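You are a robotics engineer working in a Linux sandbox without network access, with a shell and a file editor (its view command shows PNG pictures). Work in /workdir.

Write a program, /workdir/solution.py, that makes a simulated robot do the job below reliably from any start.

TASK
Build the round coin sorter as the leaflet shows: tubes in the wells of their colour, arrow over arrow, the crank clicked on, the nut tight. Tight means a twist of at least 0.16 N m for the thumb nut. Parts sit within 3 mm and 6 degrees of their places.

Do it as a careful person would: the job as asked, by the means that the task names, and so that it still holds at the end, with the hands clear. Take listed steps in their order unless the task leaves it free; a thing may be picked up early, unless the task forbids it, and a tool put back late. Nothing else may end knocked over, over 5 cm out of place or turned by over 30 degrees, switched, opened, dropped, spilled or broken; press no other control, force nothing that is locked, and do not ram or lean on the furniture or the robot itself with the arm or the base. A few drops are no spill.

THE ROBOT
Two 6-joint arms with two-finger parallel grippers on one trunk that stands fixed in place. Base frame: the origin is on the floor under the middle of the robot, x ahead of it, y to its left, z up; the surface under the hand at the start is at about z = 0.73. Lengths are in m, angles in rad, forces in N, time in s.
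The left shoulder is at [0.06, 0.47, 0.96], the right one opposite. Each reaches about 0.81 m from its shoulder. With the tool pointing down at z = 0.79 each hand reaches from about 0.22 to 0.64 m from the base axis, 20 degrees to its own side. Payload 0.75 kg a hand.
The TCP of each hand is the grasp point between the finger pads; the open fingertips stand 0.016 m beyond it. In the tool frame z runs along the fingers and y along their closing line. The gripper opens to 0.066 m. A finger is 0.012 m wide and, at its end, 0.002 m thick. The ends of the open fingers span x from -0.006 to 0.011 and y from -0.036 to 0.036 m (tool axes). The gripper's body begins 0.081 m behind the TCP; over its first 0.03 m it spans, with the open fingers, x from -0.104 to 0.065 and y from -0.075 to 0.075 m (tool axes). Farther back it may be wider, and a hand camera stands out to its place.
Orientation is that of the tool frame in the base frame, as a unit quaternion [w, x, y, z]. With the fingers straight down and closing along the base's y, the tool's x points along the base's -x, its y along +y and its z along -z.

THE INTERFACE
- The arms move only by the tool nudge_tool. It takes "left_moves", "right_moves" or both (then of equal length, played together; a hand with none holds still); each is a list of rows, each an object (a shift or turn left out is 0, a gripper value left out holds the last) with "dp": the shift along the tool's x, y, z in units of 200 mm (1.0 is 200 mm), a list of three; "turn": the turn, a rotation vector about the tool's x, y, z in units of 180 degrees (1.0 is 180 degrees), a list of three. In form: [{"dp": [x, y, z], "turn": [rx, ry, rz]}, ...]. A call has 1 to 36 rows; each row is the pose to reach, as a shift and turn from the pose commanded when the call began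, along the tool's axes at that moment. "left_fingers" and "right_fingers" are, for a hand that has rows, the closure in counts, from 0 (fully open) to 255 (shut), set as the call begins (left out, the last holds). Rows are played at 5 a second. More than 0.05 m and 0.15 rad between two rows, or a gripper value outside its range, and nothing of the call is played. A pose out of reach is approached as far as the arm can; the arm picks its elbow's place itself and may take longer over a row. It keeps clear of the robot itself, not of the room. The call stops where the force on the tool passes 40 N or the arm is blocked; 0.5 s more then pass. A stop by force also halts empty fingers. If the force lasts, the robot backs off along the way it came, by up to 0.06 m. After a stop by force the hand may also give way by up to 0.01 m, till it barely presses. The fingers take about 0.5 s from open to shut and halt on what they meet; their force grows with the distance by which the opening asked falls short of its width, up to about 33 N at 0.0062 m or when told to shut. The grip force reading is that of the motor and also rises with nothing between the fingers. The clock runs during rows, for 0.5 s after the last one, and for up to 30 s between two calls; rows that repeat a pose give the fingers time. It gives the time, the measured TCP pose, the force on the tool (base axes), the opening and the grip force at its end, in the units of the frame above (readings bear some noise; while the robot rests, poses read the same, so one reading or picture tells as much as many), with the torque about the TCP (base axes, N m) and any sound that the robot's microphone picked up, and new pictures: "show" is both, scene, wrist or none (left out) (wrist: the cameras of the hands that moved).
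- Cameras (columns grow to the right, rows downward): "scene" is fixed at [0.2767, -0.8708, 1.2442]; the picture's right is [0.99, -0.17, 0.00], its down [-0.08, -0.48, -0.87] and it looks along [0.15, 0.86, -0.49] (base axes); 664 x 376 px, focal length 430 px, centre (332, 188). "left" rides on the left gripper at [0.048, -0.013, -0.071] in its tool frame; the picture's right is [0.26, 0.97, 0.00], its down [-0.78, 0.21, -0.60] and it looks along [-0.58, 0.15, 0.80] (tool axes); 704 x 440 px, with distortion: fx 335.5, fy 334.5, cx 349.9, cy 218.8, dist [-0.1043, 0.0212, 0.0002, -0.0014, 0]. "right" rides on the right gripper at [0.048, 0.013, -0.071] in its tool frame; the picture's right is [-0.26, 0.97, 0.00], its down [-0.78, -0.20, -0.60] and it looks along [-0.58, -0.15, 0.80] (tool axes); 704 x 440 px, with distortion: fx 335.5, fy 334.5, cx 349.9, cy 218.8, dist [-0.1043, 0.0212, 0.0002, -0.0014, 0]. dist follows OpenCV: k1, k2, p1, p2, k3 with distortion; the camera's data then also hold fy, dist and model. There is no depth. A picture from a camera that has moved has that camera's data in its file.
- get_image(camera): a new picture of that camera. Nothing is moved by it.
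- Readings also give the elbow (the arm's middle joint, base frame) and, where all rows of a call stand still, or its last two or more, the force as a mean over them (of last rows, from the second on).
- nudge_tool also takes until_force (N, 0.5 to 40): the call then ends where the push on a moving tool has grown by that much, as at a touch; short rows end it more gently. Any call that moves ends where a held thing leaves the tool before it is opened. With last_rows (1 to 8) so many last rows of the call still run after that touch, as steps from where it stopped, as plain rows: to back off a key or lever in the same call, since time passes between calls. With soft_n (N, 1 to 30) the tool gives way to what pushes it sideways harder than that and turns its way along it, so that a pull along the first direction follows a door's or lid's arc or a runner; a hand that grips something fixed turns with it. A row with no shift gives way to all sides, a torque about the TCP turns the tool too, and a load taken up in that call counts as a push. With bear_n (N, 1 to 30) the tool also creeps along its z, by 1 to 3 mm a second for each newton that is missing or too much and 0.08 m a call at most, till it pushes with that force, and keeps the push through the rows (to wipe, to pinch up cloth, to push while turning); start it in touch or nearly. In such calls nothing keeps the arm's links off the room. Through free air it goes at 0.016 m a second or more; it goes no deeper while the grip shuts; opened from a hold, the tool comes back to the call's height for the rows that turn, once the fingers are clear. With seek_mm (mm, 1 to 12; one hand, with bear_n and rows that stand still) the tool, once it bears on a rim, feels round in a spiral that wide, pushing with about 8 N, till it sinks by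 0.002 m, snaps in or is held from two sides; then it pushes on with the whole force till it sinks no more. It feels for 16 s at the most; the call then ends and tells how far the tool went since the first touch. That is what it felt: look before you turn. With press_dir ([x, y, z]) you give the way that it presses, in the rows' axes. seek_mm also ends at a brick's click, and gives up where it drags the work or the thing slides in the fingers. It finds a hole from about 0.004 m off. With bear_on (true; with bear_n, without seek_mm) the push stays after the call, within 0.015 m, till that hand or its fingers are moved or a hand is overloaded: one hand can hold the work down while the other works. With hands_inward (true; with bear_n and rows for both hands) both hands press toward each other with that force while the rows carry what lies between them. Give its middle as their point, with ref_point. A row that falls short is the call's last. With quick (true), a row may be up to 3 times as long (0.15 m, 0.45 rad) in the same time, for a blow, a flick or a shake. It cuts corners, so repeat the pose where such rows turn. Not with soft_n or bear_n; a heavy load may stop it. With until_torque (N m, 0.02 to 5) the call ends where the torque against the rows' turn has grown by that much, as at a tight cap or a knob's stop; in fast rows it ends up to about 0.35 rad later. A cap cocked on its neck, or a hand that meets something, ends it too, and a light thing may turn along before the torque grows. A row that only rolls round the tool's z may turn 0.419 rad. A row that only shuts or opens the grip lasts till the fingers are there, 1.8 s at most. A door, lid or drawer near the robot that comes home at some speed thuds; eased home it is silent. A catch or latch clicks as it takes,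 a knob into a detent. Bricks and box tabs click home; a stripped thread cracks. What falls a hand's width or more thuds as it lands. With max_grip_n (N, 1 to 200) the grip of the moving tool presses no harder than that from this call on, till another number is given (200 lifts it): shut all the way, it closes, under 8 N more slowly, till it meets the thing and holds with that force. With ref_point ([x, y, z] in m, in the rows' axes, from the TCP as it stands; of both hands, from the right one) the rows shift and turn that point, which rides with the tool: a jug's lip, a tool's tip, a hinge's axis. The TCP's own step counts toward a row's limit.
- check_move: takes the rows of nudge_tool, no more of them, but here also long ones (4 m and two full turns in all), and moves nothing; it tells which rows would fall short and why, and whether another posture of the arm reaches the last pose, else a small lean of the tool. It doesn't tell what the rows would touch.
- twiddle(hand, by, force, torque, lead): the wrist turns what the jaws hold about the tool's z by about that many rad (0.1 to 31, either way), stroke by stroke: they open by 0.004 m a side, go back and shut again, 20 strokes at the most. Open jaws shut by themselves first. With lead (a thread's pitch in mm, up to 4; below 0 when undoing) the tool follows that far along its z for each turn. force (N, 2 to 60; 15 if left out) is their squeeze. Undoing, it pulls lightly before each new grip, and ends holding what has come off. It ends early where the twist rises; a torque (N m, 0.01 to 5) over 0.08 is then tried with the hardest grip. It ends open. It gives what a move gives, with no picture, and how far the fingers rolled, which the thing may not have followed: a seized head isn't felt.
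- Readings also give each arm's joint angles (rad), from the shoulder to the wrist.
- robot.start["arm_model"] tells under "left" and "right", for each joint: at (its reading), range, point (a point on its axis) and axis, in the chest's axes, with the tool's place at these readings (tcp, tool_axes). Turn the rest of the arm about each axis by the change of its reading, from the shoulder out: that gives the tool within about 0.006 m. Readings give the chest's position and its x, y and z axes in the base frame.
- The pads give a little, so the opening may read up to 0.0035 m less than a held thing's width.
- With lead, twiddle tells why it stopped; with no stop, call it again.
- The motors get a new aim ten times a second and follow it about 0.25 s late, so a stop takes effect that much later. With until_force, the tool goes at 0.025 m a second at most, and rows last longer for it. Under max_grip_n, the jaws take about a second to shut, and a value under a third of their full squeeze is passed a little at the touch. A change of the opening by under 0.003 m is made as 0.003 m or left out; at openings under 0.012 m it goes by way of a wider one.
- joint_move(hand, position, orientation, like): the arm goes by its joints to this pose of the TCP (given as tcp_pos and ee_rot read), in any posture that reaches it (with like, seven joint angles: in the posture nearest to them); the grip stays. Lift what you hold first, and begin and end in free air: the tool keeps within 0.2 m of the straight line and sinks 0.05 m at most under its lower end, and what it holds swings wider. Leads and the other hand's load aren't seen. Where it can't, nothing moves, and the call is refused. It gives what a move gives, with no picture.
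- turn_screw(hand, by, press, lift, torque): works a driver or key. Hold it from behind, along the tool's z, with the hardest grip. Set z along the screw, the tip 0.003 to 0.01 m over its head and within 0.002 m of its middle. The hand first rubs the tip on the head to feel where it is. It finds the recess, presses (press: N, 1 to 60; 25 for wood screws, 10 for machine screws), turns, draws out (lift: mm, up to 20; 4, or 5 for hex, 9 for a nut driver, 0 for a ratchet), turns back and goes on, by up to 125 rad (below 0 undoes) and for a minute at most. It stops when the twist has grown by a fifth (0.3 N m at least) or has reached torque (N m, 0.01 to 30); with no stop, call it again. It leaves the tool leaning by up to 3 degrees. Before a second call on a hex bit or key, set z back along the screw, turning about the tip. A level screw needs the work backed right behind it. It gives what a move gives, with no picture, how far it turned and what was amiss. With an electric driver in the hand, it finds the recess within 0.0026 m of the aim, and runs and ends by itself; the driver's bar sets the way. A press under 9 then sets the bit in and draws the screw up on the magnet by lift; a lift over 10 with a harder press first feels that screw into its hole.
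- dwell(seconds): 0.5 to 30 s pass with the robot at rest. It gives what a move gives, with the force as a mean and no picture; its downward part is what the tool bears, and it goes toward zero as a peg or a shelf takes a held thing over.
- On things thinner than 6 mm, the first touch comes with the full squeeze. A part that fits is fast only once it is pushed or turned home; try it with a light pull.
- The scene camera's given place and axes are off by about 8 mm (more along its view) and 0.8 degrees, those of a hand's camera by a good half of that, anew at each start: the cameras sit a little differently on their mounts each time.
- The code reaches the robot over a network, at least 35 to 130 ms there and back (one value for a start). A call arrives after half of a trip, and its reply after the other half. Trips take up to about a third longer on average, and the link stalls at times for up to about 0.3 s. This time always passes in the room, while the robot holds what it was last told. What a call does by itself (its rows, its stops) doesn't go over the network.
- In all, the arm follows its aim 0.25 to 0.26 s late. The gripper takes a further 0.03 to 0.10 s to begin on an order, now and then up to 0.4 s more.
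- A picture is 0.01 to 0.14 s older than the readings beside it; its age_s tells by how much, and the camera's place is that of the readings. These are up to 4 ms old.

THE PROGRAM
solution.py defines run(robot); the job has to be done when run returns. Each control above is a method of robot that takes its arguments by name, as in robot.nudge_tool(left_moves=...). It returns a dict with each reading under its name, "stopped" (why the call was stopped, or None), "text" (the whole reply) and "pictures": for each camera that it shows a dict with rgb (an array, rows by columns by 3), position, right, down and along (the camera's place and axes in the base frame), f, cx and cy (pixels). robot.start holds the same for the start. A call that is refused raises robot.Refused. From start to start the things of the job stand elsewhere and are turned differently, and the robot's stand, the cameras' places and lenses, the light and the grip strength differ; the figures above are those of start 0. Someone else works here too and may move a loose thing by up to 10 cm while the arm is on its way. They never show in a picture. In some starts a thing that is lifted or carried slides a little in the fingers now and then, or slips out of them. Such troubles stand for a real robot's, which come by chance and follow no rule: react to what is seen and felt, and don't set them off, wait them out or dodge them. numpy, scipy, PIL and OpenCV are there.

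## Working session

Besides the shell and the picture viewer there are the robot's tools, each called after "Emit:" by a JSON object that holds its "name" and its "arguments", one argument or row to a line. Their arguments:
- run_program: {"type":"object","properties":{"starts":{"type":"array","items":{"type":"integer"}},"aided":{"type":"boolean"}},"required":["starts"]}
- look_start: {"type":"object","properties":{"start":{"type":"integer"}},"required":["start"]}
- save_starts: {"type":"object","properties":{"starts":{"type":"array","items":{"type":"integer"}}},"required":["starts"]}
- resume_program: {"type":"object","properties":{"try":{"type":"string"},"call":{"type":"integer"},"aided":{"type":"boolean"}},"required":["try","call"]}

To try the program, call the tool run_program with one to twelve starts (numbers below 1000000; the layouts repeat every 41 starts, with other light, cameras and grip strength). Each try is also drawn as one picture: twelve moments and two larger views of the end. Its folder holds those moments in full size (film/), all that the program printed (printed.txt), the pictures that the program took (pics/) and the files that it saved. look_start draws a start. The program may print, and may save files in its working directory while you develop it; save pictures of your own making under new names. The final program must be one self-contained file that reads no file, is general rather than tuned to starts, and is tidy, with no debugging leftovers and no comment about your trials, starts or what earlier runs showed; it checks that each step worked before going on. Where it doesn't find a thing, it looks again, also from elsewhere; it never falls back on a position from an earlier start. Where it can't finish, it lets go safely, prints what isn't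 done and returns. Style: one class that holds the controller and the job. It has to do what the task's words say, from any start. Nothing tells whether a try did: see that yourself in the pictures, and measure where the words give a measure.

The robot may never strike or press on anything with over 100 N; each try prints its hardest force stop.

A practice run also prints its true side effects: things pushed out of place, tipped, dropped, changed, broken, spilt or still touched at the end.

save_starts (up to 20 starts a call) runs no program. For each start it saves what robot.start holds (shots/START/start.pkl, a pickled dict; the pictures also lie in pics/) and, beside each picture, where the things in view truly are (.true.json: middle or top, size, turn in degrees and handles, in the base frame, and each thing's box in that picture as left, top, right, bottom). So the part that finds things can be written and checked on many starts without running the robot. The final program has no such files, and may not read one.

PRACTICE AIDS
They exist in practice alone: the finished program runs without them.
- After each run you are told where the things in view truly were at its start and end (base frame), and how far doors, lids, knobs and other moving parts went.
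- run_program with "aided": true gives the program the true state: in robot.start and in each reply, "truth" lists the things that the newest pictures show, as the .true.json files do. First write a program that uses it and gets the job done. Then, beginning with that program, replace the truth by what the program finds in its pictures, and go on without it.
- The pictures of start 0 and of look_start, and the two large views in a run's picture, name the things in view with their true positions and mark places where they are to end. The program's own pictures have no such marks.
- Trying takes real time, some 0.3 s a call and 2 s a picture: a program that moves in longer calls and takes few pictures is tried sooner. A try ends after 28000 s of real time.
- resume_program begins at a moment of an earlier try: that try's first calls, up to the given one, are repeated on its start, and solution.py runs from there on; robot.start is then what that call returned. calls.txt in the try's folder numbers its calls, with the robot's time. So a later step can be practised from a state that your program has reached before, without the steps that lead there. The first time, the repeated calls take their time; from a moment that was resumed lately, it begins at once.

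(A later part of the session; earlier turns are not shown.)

View /workdir/v/m.png

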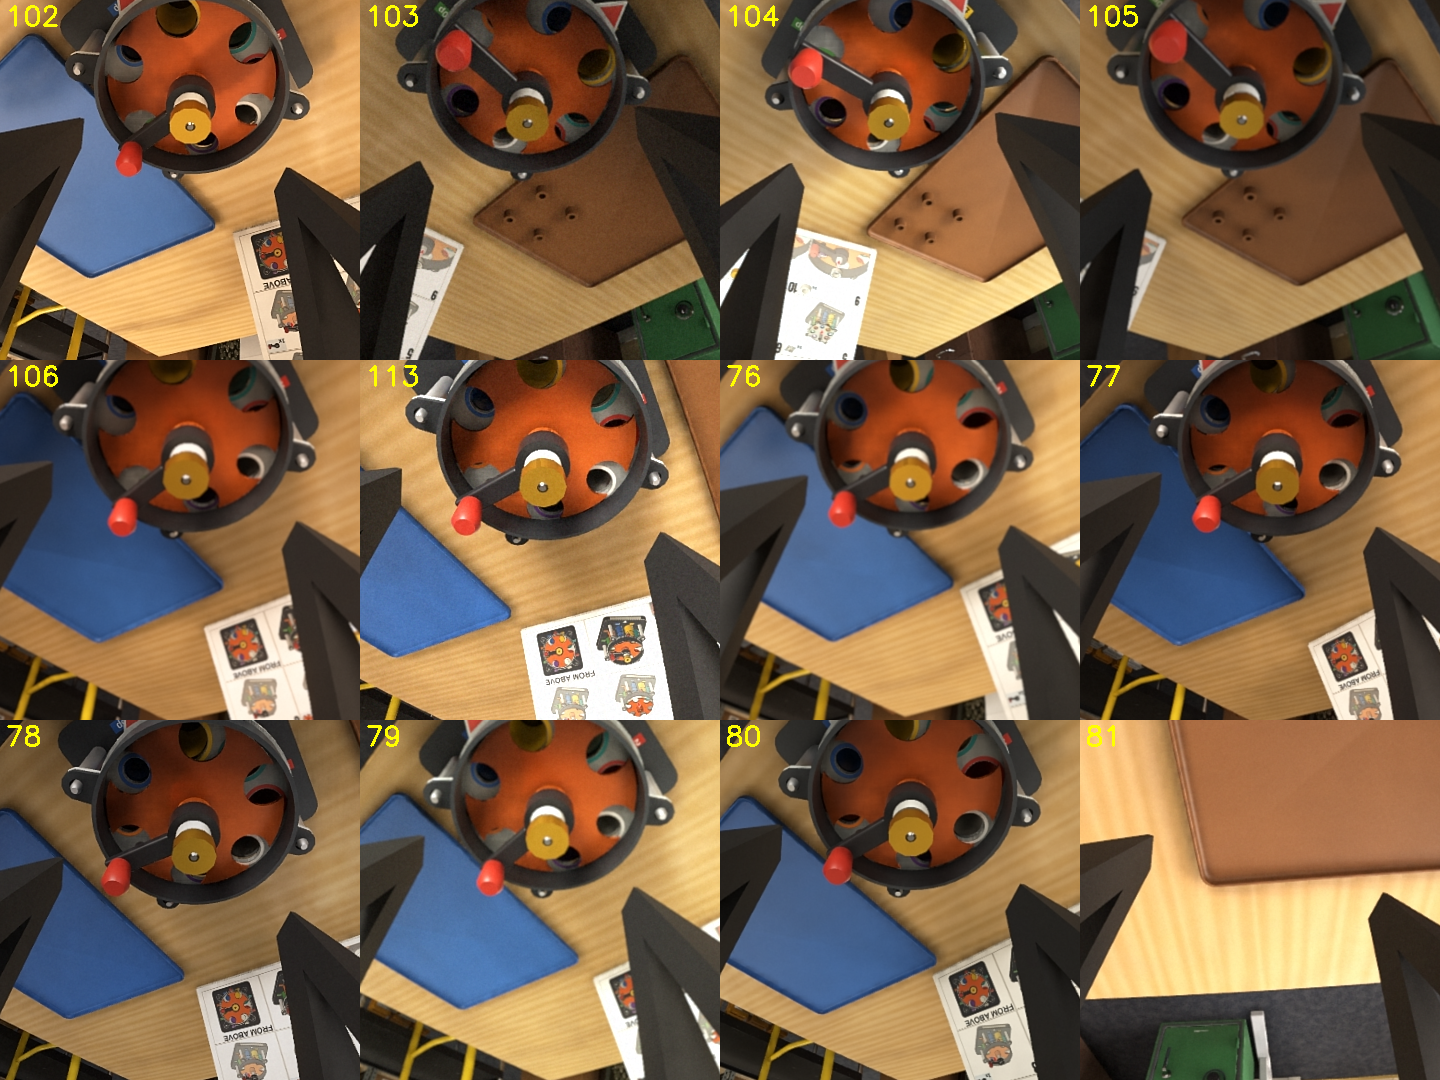

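View /workdir/runs/065_start81/film.png

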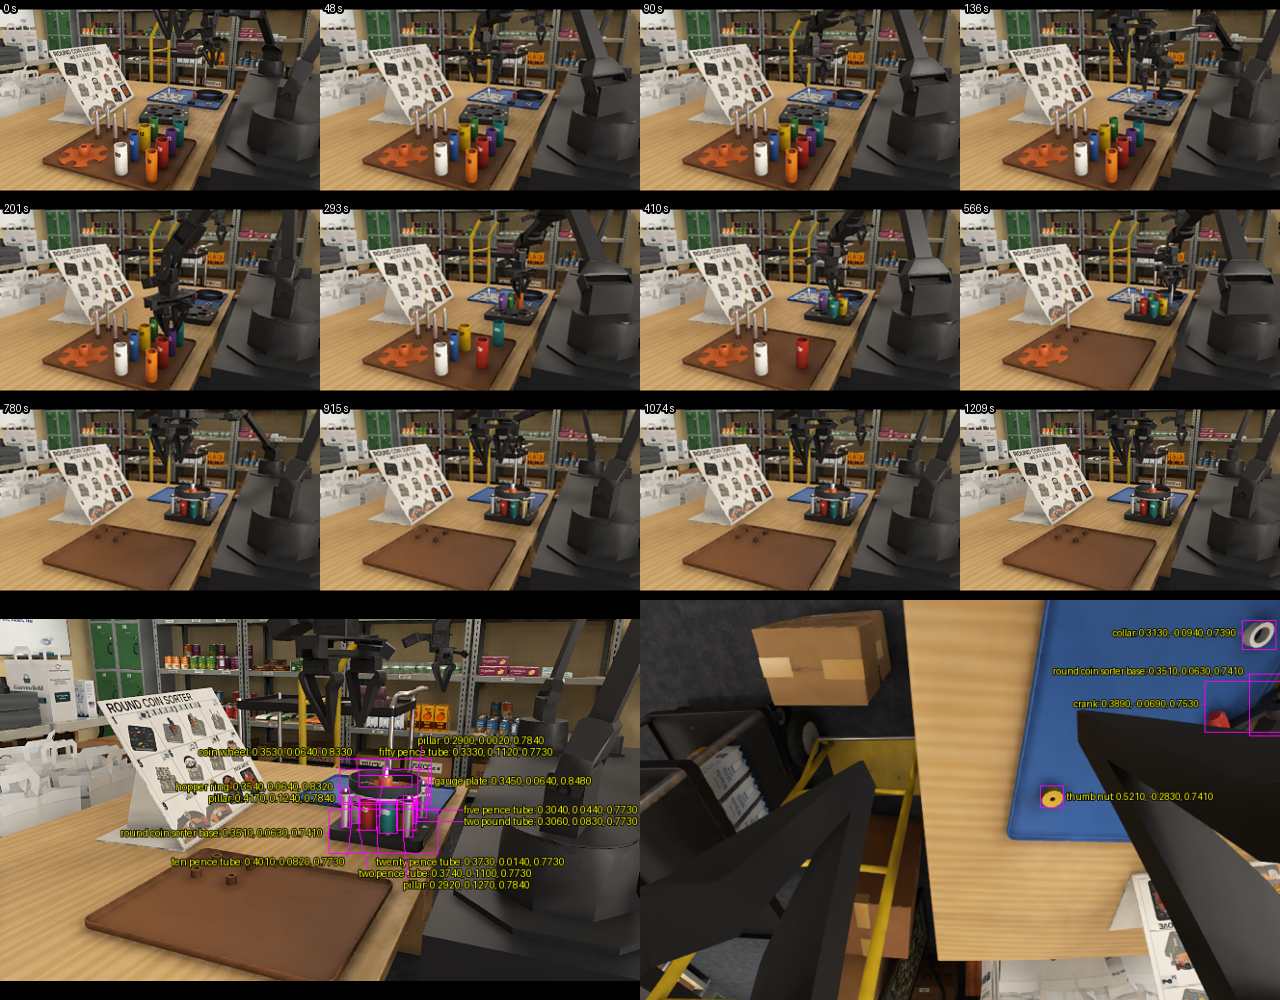

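```bash
cd /workdir && python3 - <<'E'
import cv2,numpy as np
ns=['451_right','460_right','462_right','464_right','466_right','469_right']
ims=[]
for n in ns:
    im=cv2.imread('runs/065_start81/pics/%s.png'%n); cv2.putText(im,n,(5,25),0,.9,(0,255,255),2); ims.append(im)
cv2.imwrite('v/a.png',np.vstack([np.hstack(ims[i:i+2]) for i in range(0,6,2)]))
E
sed -n '/def draw_crank/,/^SHAPES/p' src/a_geom.py; cat src/b_vision.py | sed -n '/^def sightings/,$p'
```

```text
def draw_crank():
    edges = [arc(0, 0, 16, 18), arc(0, 0, 16, 7.6), arc(0, 0, 0, 18, -60, 240),
             arc(0, -60, 35.7, 10), arc(0, -60, 18, 10), arc(0, -60, 40.8, 7)]
    edges += [line((x, -14, 14.4), (x, -56, 14.4)) for x in (-7.7, 7.7)]
    solids = [cylinder(0, 0, 18, 0, 16, [(0, 0, 7.6)], True),
              cylinder(0, -60, 10, 18, 37, (), True)]
    solids += [cylinder(0, -y, 7.7, 8, 14.4) for y in range(22, 64, 8)]
    return shape(edges, solids, (210, 55, 50), [arc(0, -60, 40, 4)[::2]], 360,
                 grips=axial_grips(9, range(50, 131, 10)) + axial_grips(9, range(-130, -49, 10)),
                 width=36 * MM, seat=seat(0, 0, 86), entry=27 * MM)


def draw_collar():
    return shape([arc(0, 0, 10, 12), arc(0, 0, 10, 7.5), arc(0, 0, 0, 12)],
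                 [cylinder(0, 0, 12, 0, 10, [(0, 0, 7.5)], True)], (220, 218, 212),
                 [arc(0, 0, 10, 9.7)[::3]], 0, grips=axial_grips(9), width=24 * MM,
                 seat=seat(0, 0, 102.5), entry=10.5 * MM)


def draw_nut():
    corners = [polar(14.1, a) for a in range(0, 360, 30)]
    # The nut is taken by two flats, with its axis on that of the wrist.
    flats = [(np.array([*polar(-1.5, a), 9]) * MM, a * DEG) for a in range(-165, 180, 30)]
    return shape([outline(corners, 14.5, 1), arc(0, 0, 14.5, 3.25), outline(corners, 3.5, 1)],
                 [cylinder(0, 0, 13.75, 3.5, 14.5, [(0, 0, 3.25)])], (205, 165, 60),
                 [arc(0, 0, 14.5, 8.5)[::3]], 30, grips=flats,
                 width=27.4 * MM, seat=seat(0, 0, 118.7), entry=9.8 * MM)


def draw_fallen_crank(roll, pitch):
    edges = [arc(0, 0, 0, 18), arc(0, 0, 16, 18), arc(0, -43.7, 0, 4.5), arc(0, -60, 40.8, 7)]
    edges += [line((x, -8, z), (x, -80, z)) for x in (-7.7, 7.7) for z in (10, 14.8)]
    solids = [cylinder(0, 0, 18, 0, 16, (), True), cylinder(0, -43.7, 4.5, 0, 10, (), True),
              cylinder(0, -60, 8.6, 15, 26, (), True), cylinder(0, -60, 9.7, 26, 37, (), True)]
    solids += [cylinder(0, -y, 7.7, 10, 14.8) for y in range(22, 64, 8)]
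    # On its side it is taken by the knob; upside down the knob is covered, so by the arm.
    point, yaw, width = ((0, -60, 30), 0, 20) if abs(roll) < 150 else ((0, -34, 14), 90, 15.4)
    return shape(edges, solids, (45, 45, 48), [line((0, -10, 12), (0, -70, 12), 6)], 360,
                 grips=[(np.array(point) * MM, (yaw + flip) * DEG) for flip in (0, 180)],
                 width=width * MM, fallen=(roll, pitch))


def draw_fallen_nut(roll):
    edges = [arc(0, 0, z, radius)
             for z, radius in ((0, 3.25), (0, 7.8), (3.5, 13.9), (14.5, 13.9), (14.5, 3.25))]
    solids = [cylinder(0, 0, 13.9, z, z + 2.75, (), True) for z in (11.75, 9, 6.25, 3.5)]
    # The colour of its boss tells which way round it lies.
    return shape(edges, [*solids, cylinder(0, 0, 7.8, 0, 3.5, (), True)], (205, 165, 60),
                 [arc(0, 0, 1.5, 5.5), arc(0, 0, 9, 10)[::6]], 30 if roll == 180 else 360,
                 fallen=(roll, 0), grips=axial_grips(9, (0, 180)), width=27.4 * MM)


SHAPES = {'base': draw_base((0, 225, 270, 315), 14),
def sightings(view, form, centre, radius, yaws, spread, riders=(), count=3):
    """Fits of a part that rests near `centre`, the most convincing first.

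    `riders` are the things that it carries, in its own axes; the last of them gives the colour.
    """
    things = [(form, np.eye(4)), *riders]
    top, on_top = things[-1]
    spacing = 3 * MM if radius > 30 * MM else 1.5 * MM
    x, y = np.mgrid[-radius:radius + 1e-6:spacing, -radius:radius + 1e-6:spacing].reshape(2, -1)
    spots = centre + np.c_[x, y, 0 * x]
    if form.period:
        spots, yaws = np.tile(spots, (len(yaws), 1)), np.repeat(yaws, len(spots))
    else:
        toward = view.camera[:3, 3] - spots
        yaws = np.arctan2(toward[:, 1], toward[:, 0])
    poses = np.tile(np.eye(4), (len(spots), 1, 1))
    poses[:, :3, 3] = spots
    poses[:, 0, 0] = poses[:, 1, 1] = np.cos(yaws)
    poses[:, 1, 0], poses[:, 0, 1] = np.sin(yaws), -np.sin(yaws)
    poses = poses @ form.rest
    poses = np.concatenate([chunk[colour_match(view, top, chunk @ on_top) > 0.3]
                            for chunk in np.array_split(poses, len(poses) // 4000 + 1)])
    fits = []
    for pose in best_poses(view, things, poses, spacing, count) if len(poses) else ():
        found = fit(view, placed(things, pose), spread, reaches=(8, 6, 4, 3, 2, 2))
        found.colour = colour_match(view, top, found.pose[None] @ on_top)[0]
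        fits.append(found)
    return sorted(fits, key=merit, reverse=True)
```

View /workdir/v/a.png

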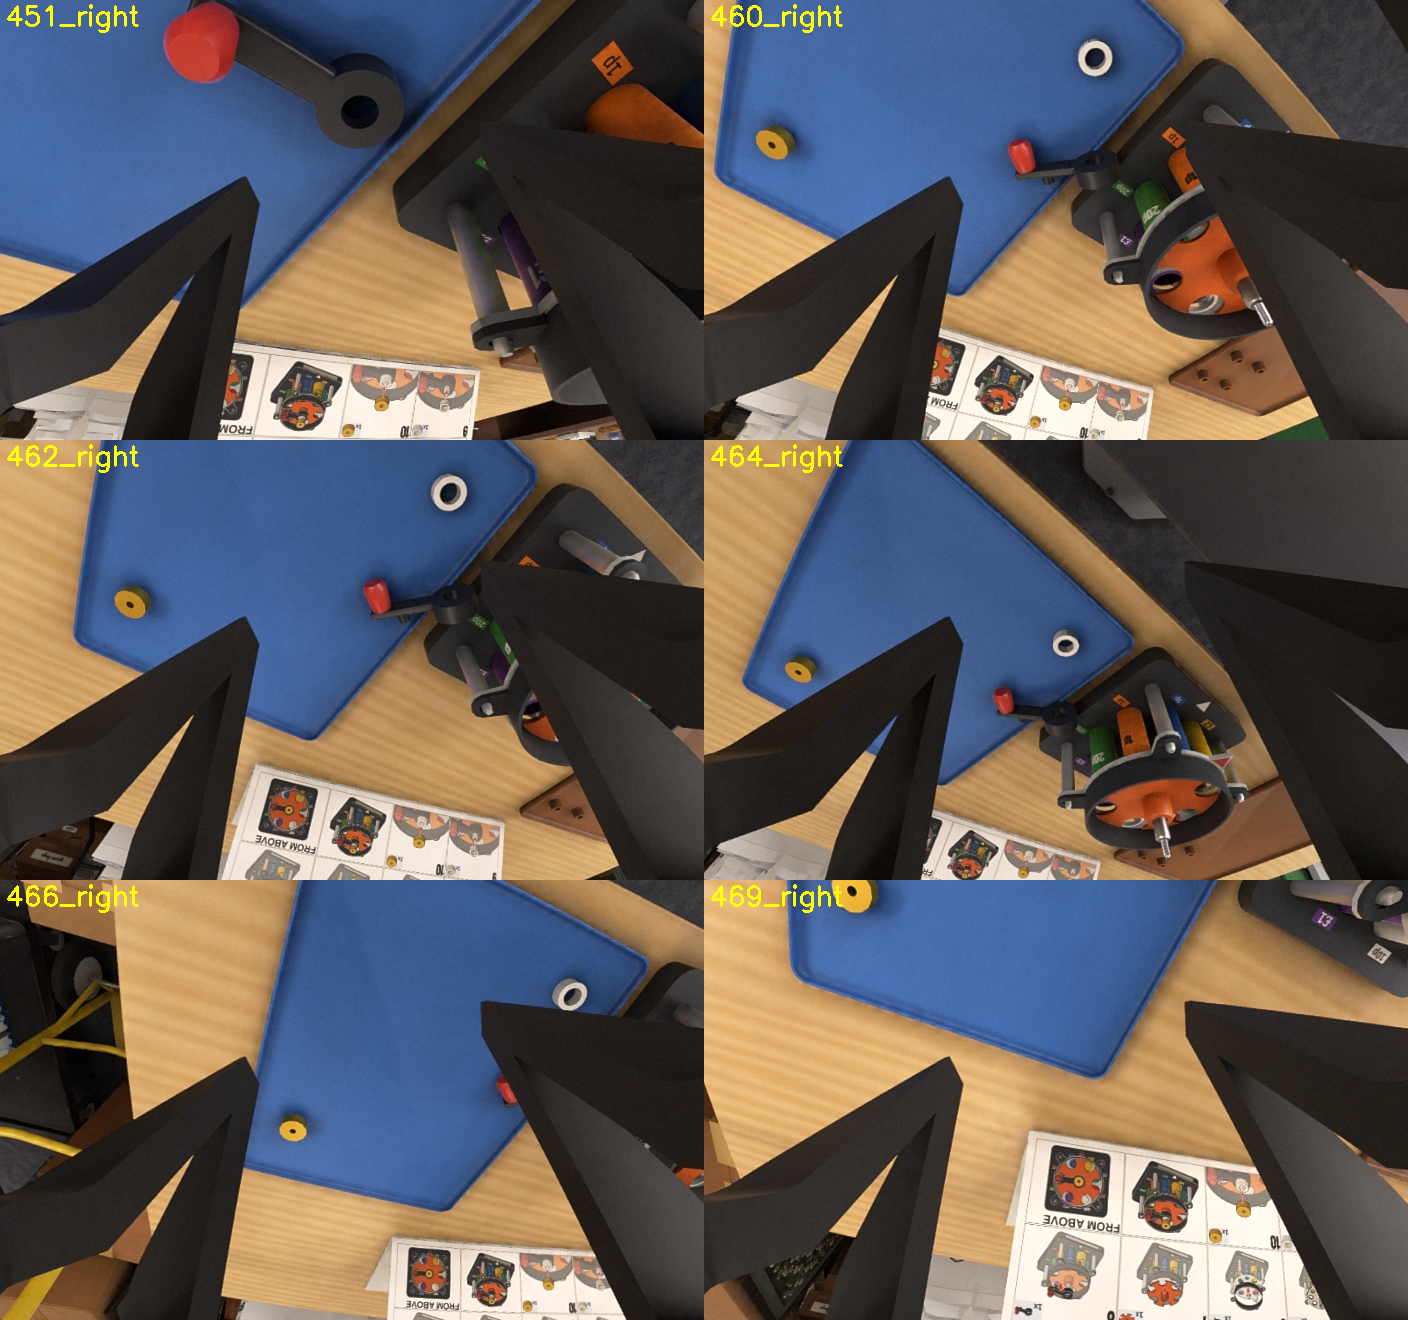

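```bash
cd /workdir && cmp solution.py final_065.py && cmp solution.py runs/065_start113/solution.py && echo "delivered file = tested file"; for d in runs/065_*; do echo "$(basename $d) pictures $(grep -c get_image $d/calls.txt) joint_moves $(grep -c joint_move $d/calls.txt) | $(tail -1 $d/printed.txt)"; done; grep -n -i -E "start [0-9]|trial|debug|earlier run" solution.py
```

```text
delivered file = tested file
065_start102 pictures 113 joint_moves 4 | The coin sorter is built, and its nut is tight at 0.29 N m.
065_start103 pictures 112 joint_moves 4 | The coin sorter is built, and its nut is tight at 0.24 N m.
065_start104 pictures 110 joint_moves 4 | The coin sorter is built, and its nut is tight at 0.25 N m.
065_start105 pictures 116 joint_moves 4 | The coin sorter is built, and its nut is tight at 0.29 N m.
065_start106 pictures 111 joint_moves 4 | The coin sorter is built, and its nut is tight at 0.32 N m.
065_start113 pictures 109 joint_moves 4 | The coin sorter is built, and its nut is tight at 0.32 N m.
065_start76 pictures 111 joint_moves 4 | The coin sorter is built, and its nut is tight at 0.27 N m.
065_start77 pictures 112 joint_moves 4 | The coin sorter is built, and its nut is tight at 0.28 N m.
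065_start78 pictures 106 joint_moves 4 | The coin sorter is built, and its nut is tight at 0.32 N m.
065_start79 pictures 106 joint_moves 4 | The coin sorter is built, and its nut is tight at 0.26 N m.
065_start80 pictures 109 joint_moves 5 | The coin sorter is built, and its nut is tight at 0.24 N m.
065_start81 pictures 151 joint_moves 4 | Not done: the crank was not found. Parts not in place: crank, collar, thumb nut.
```

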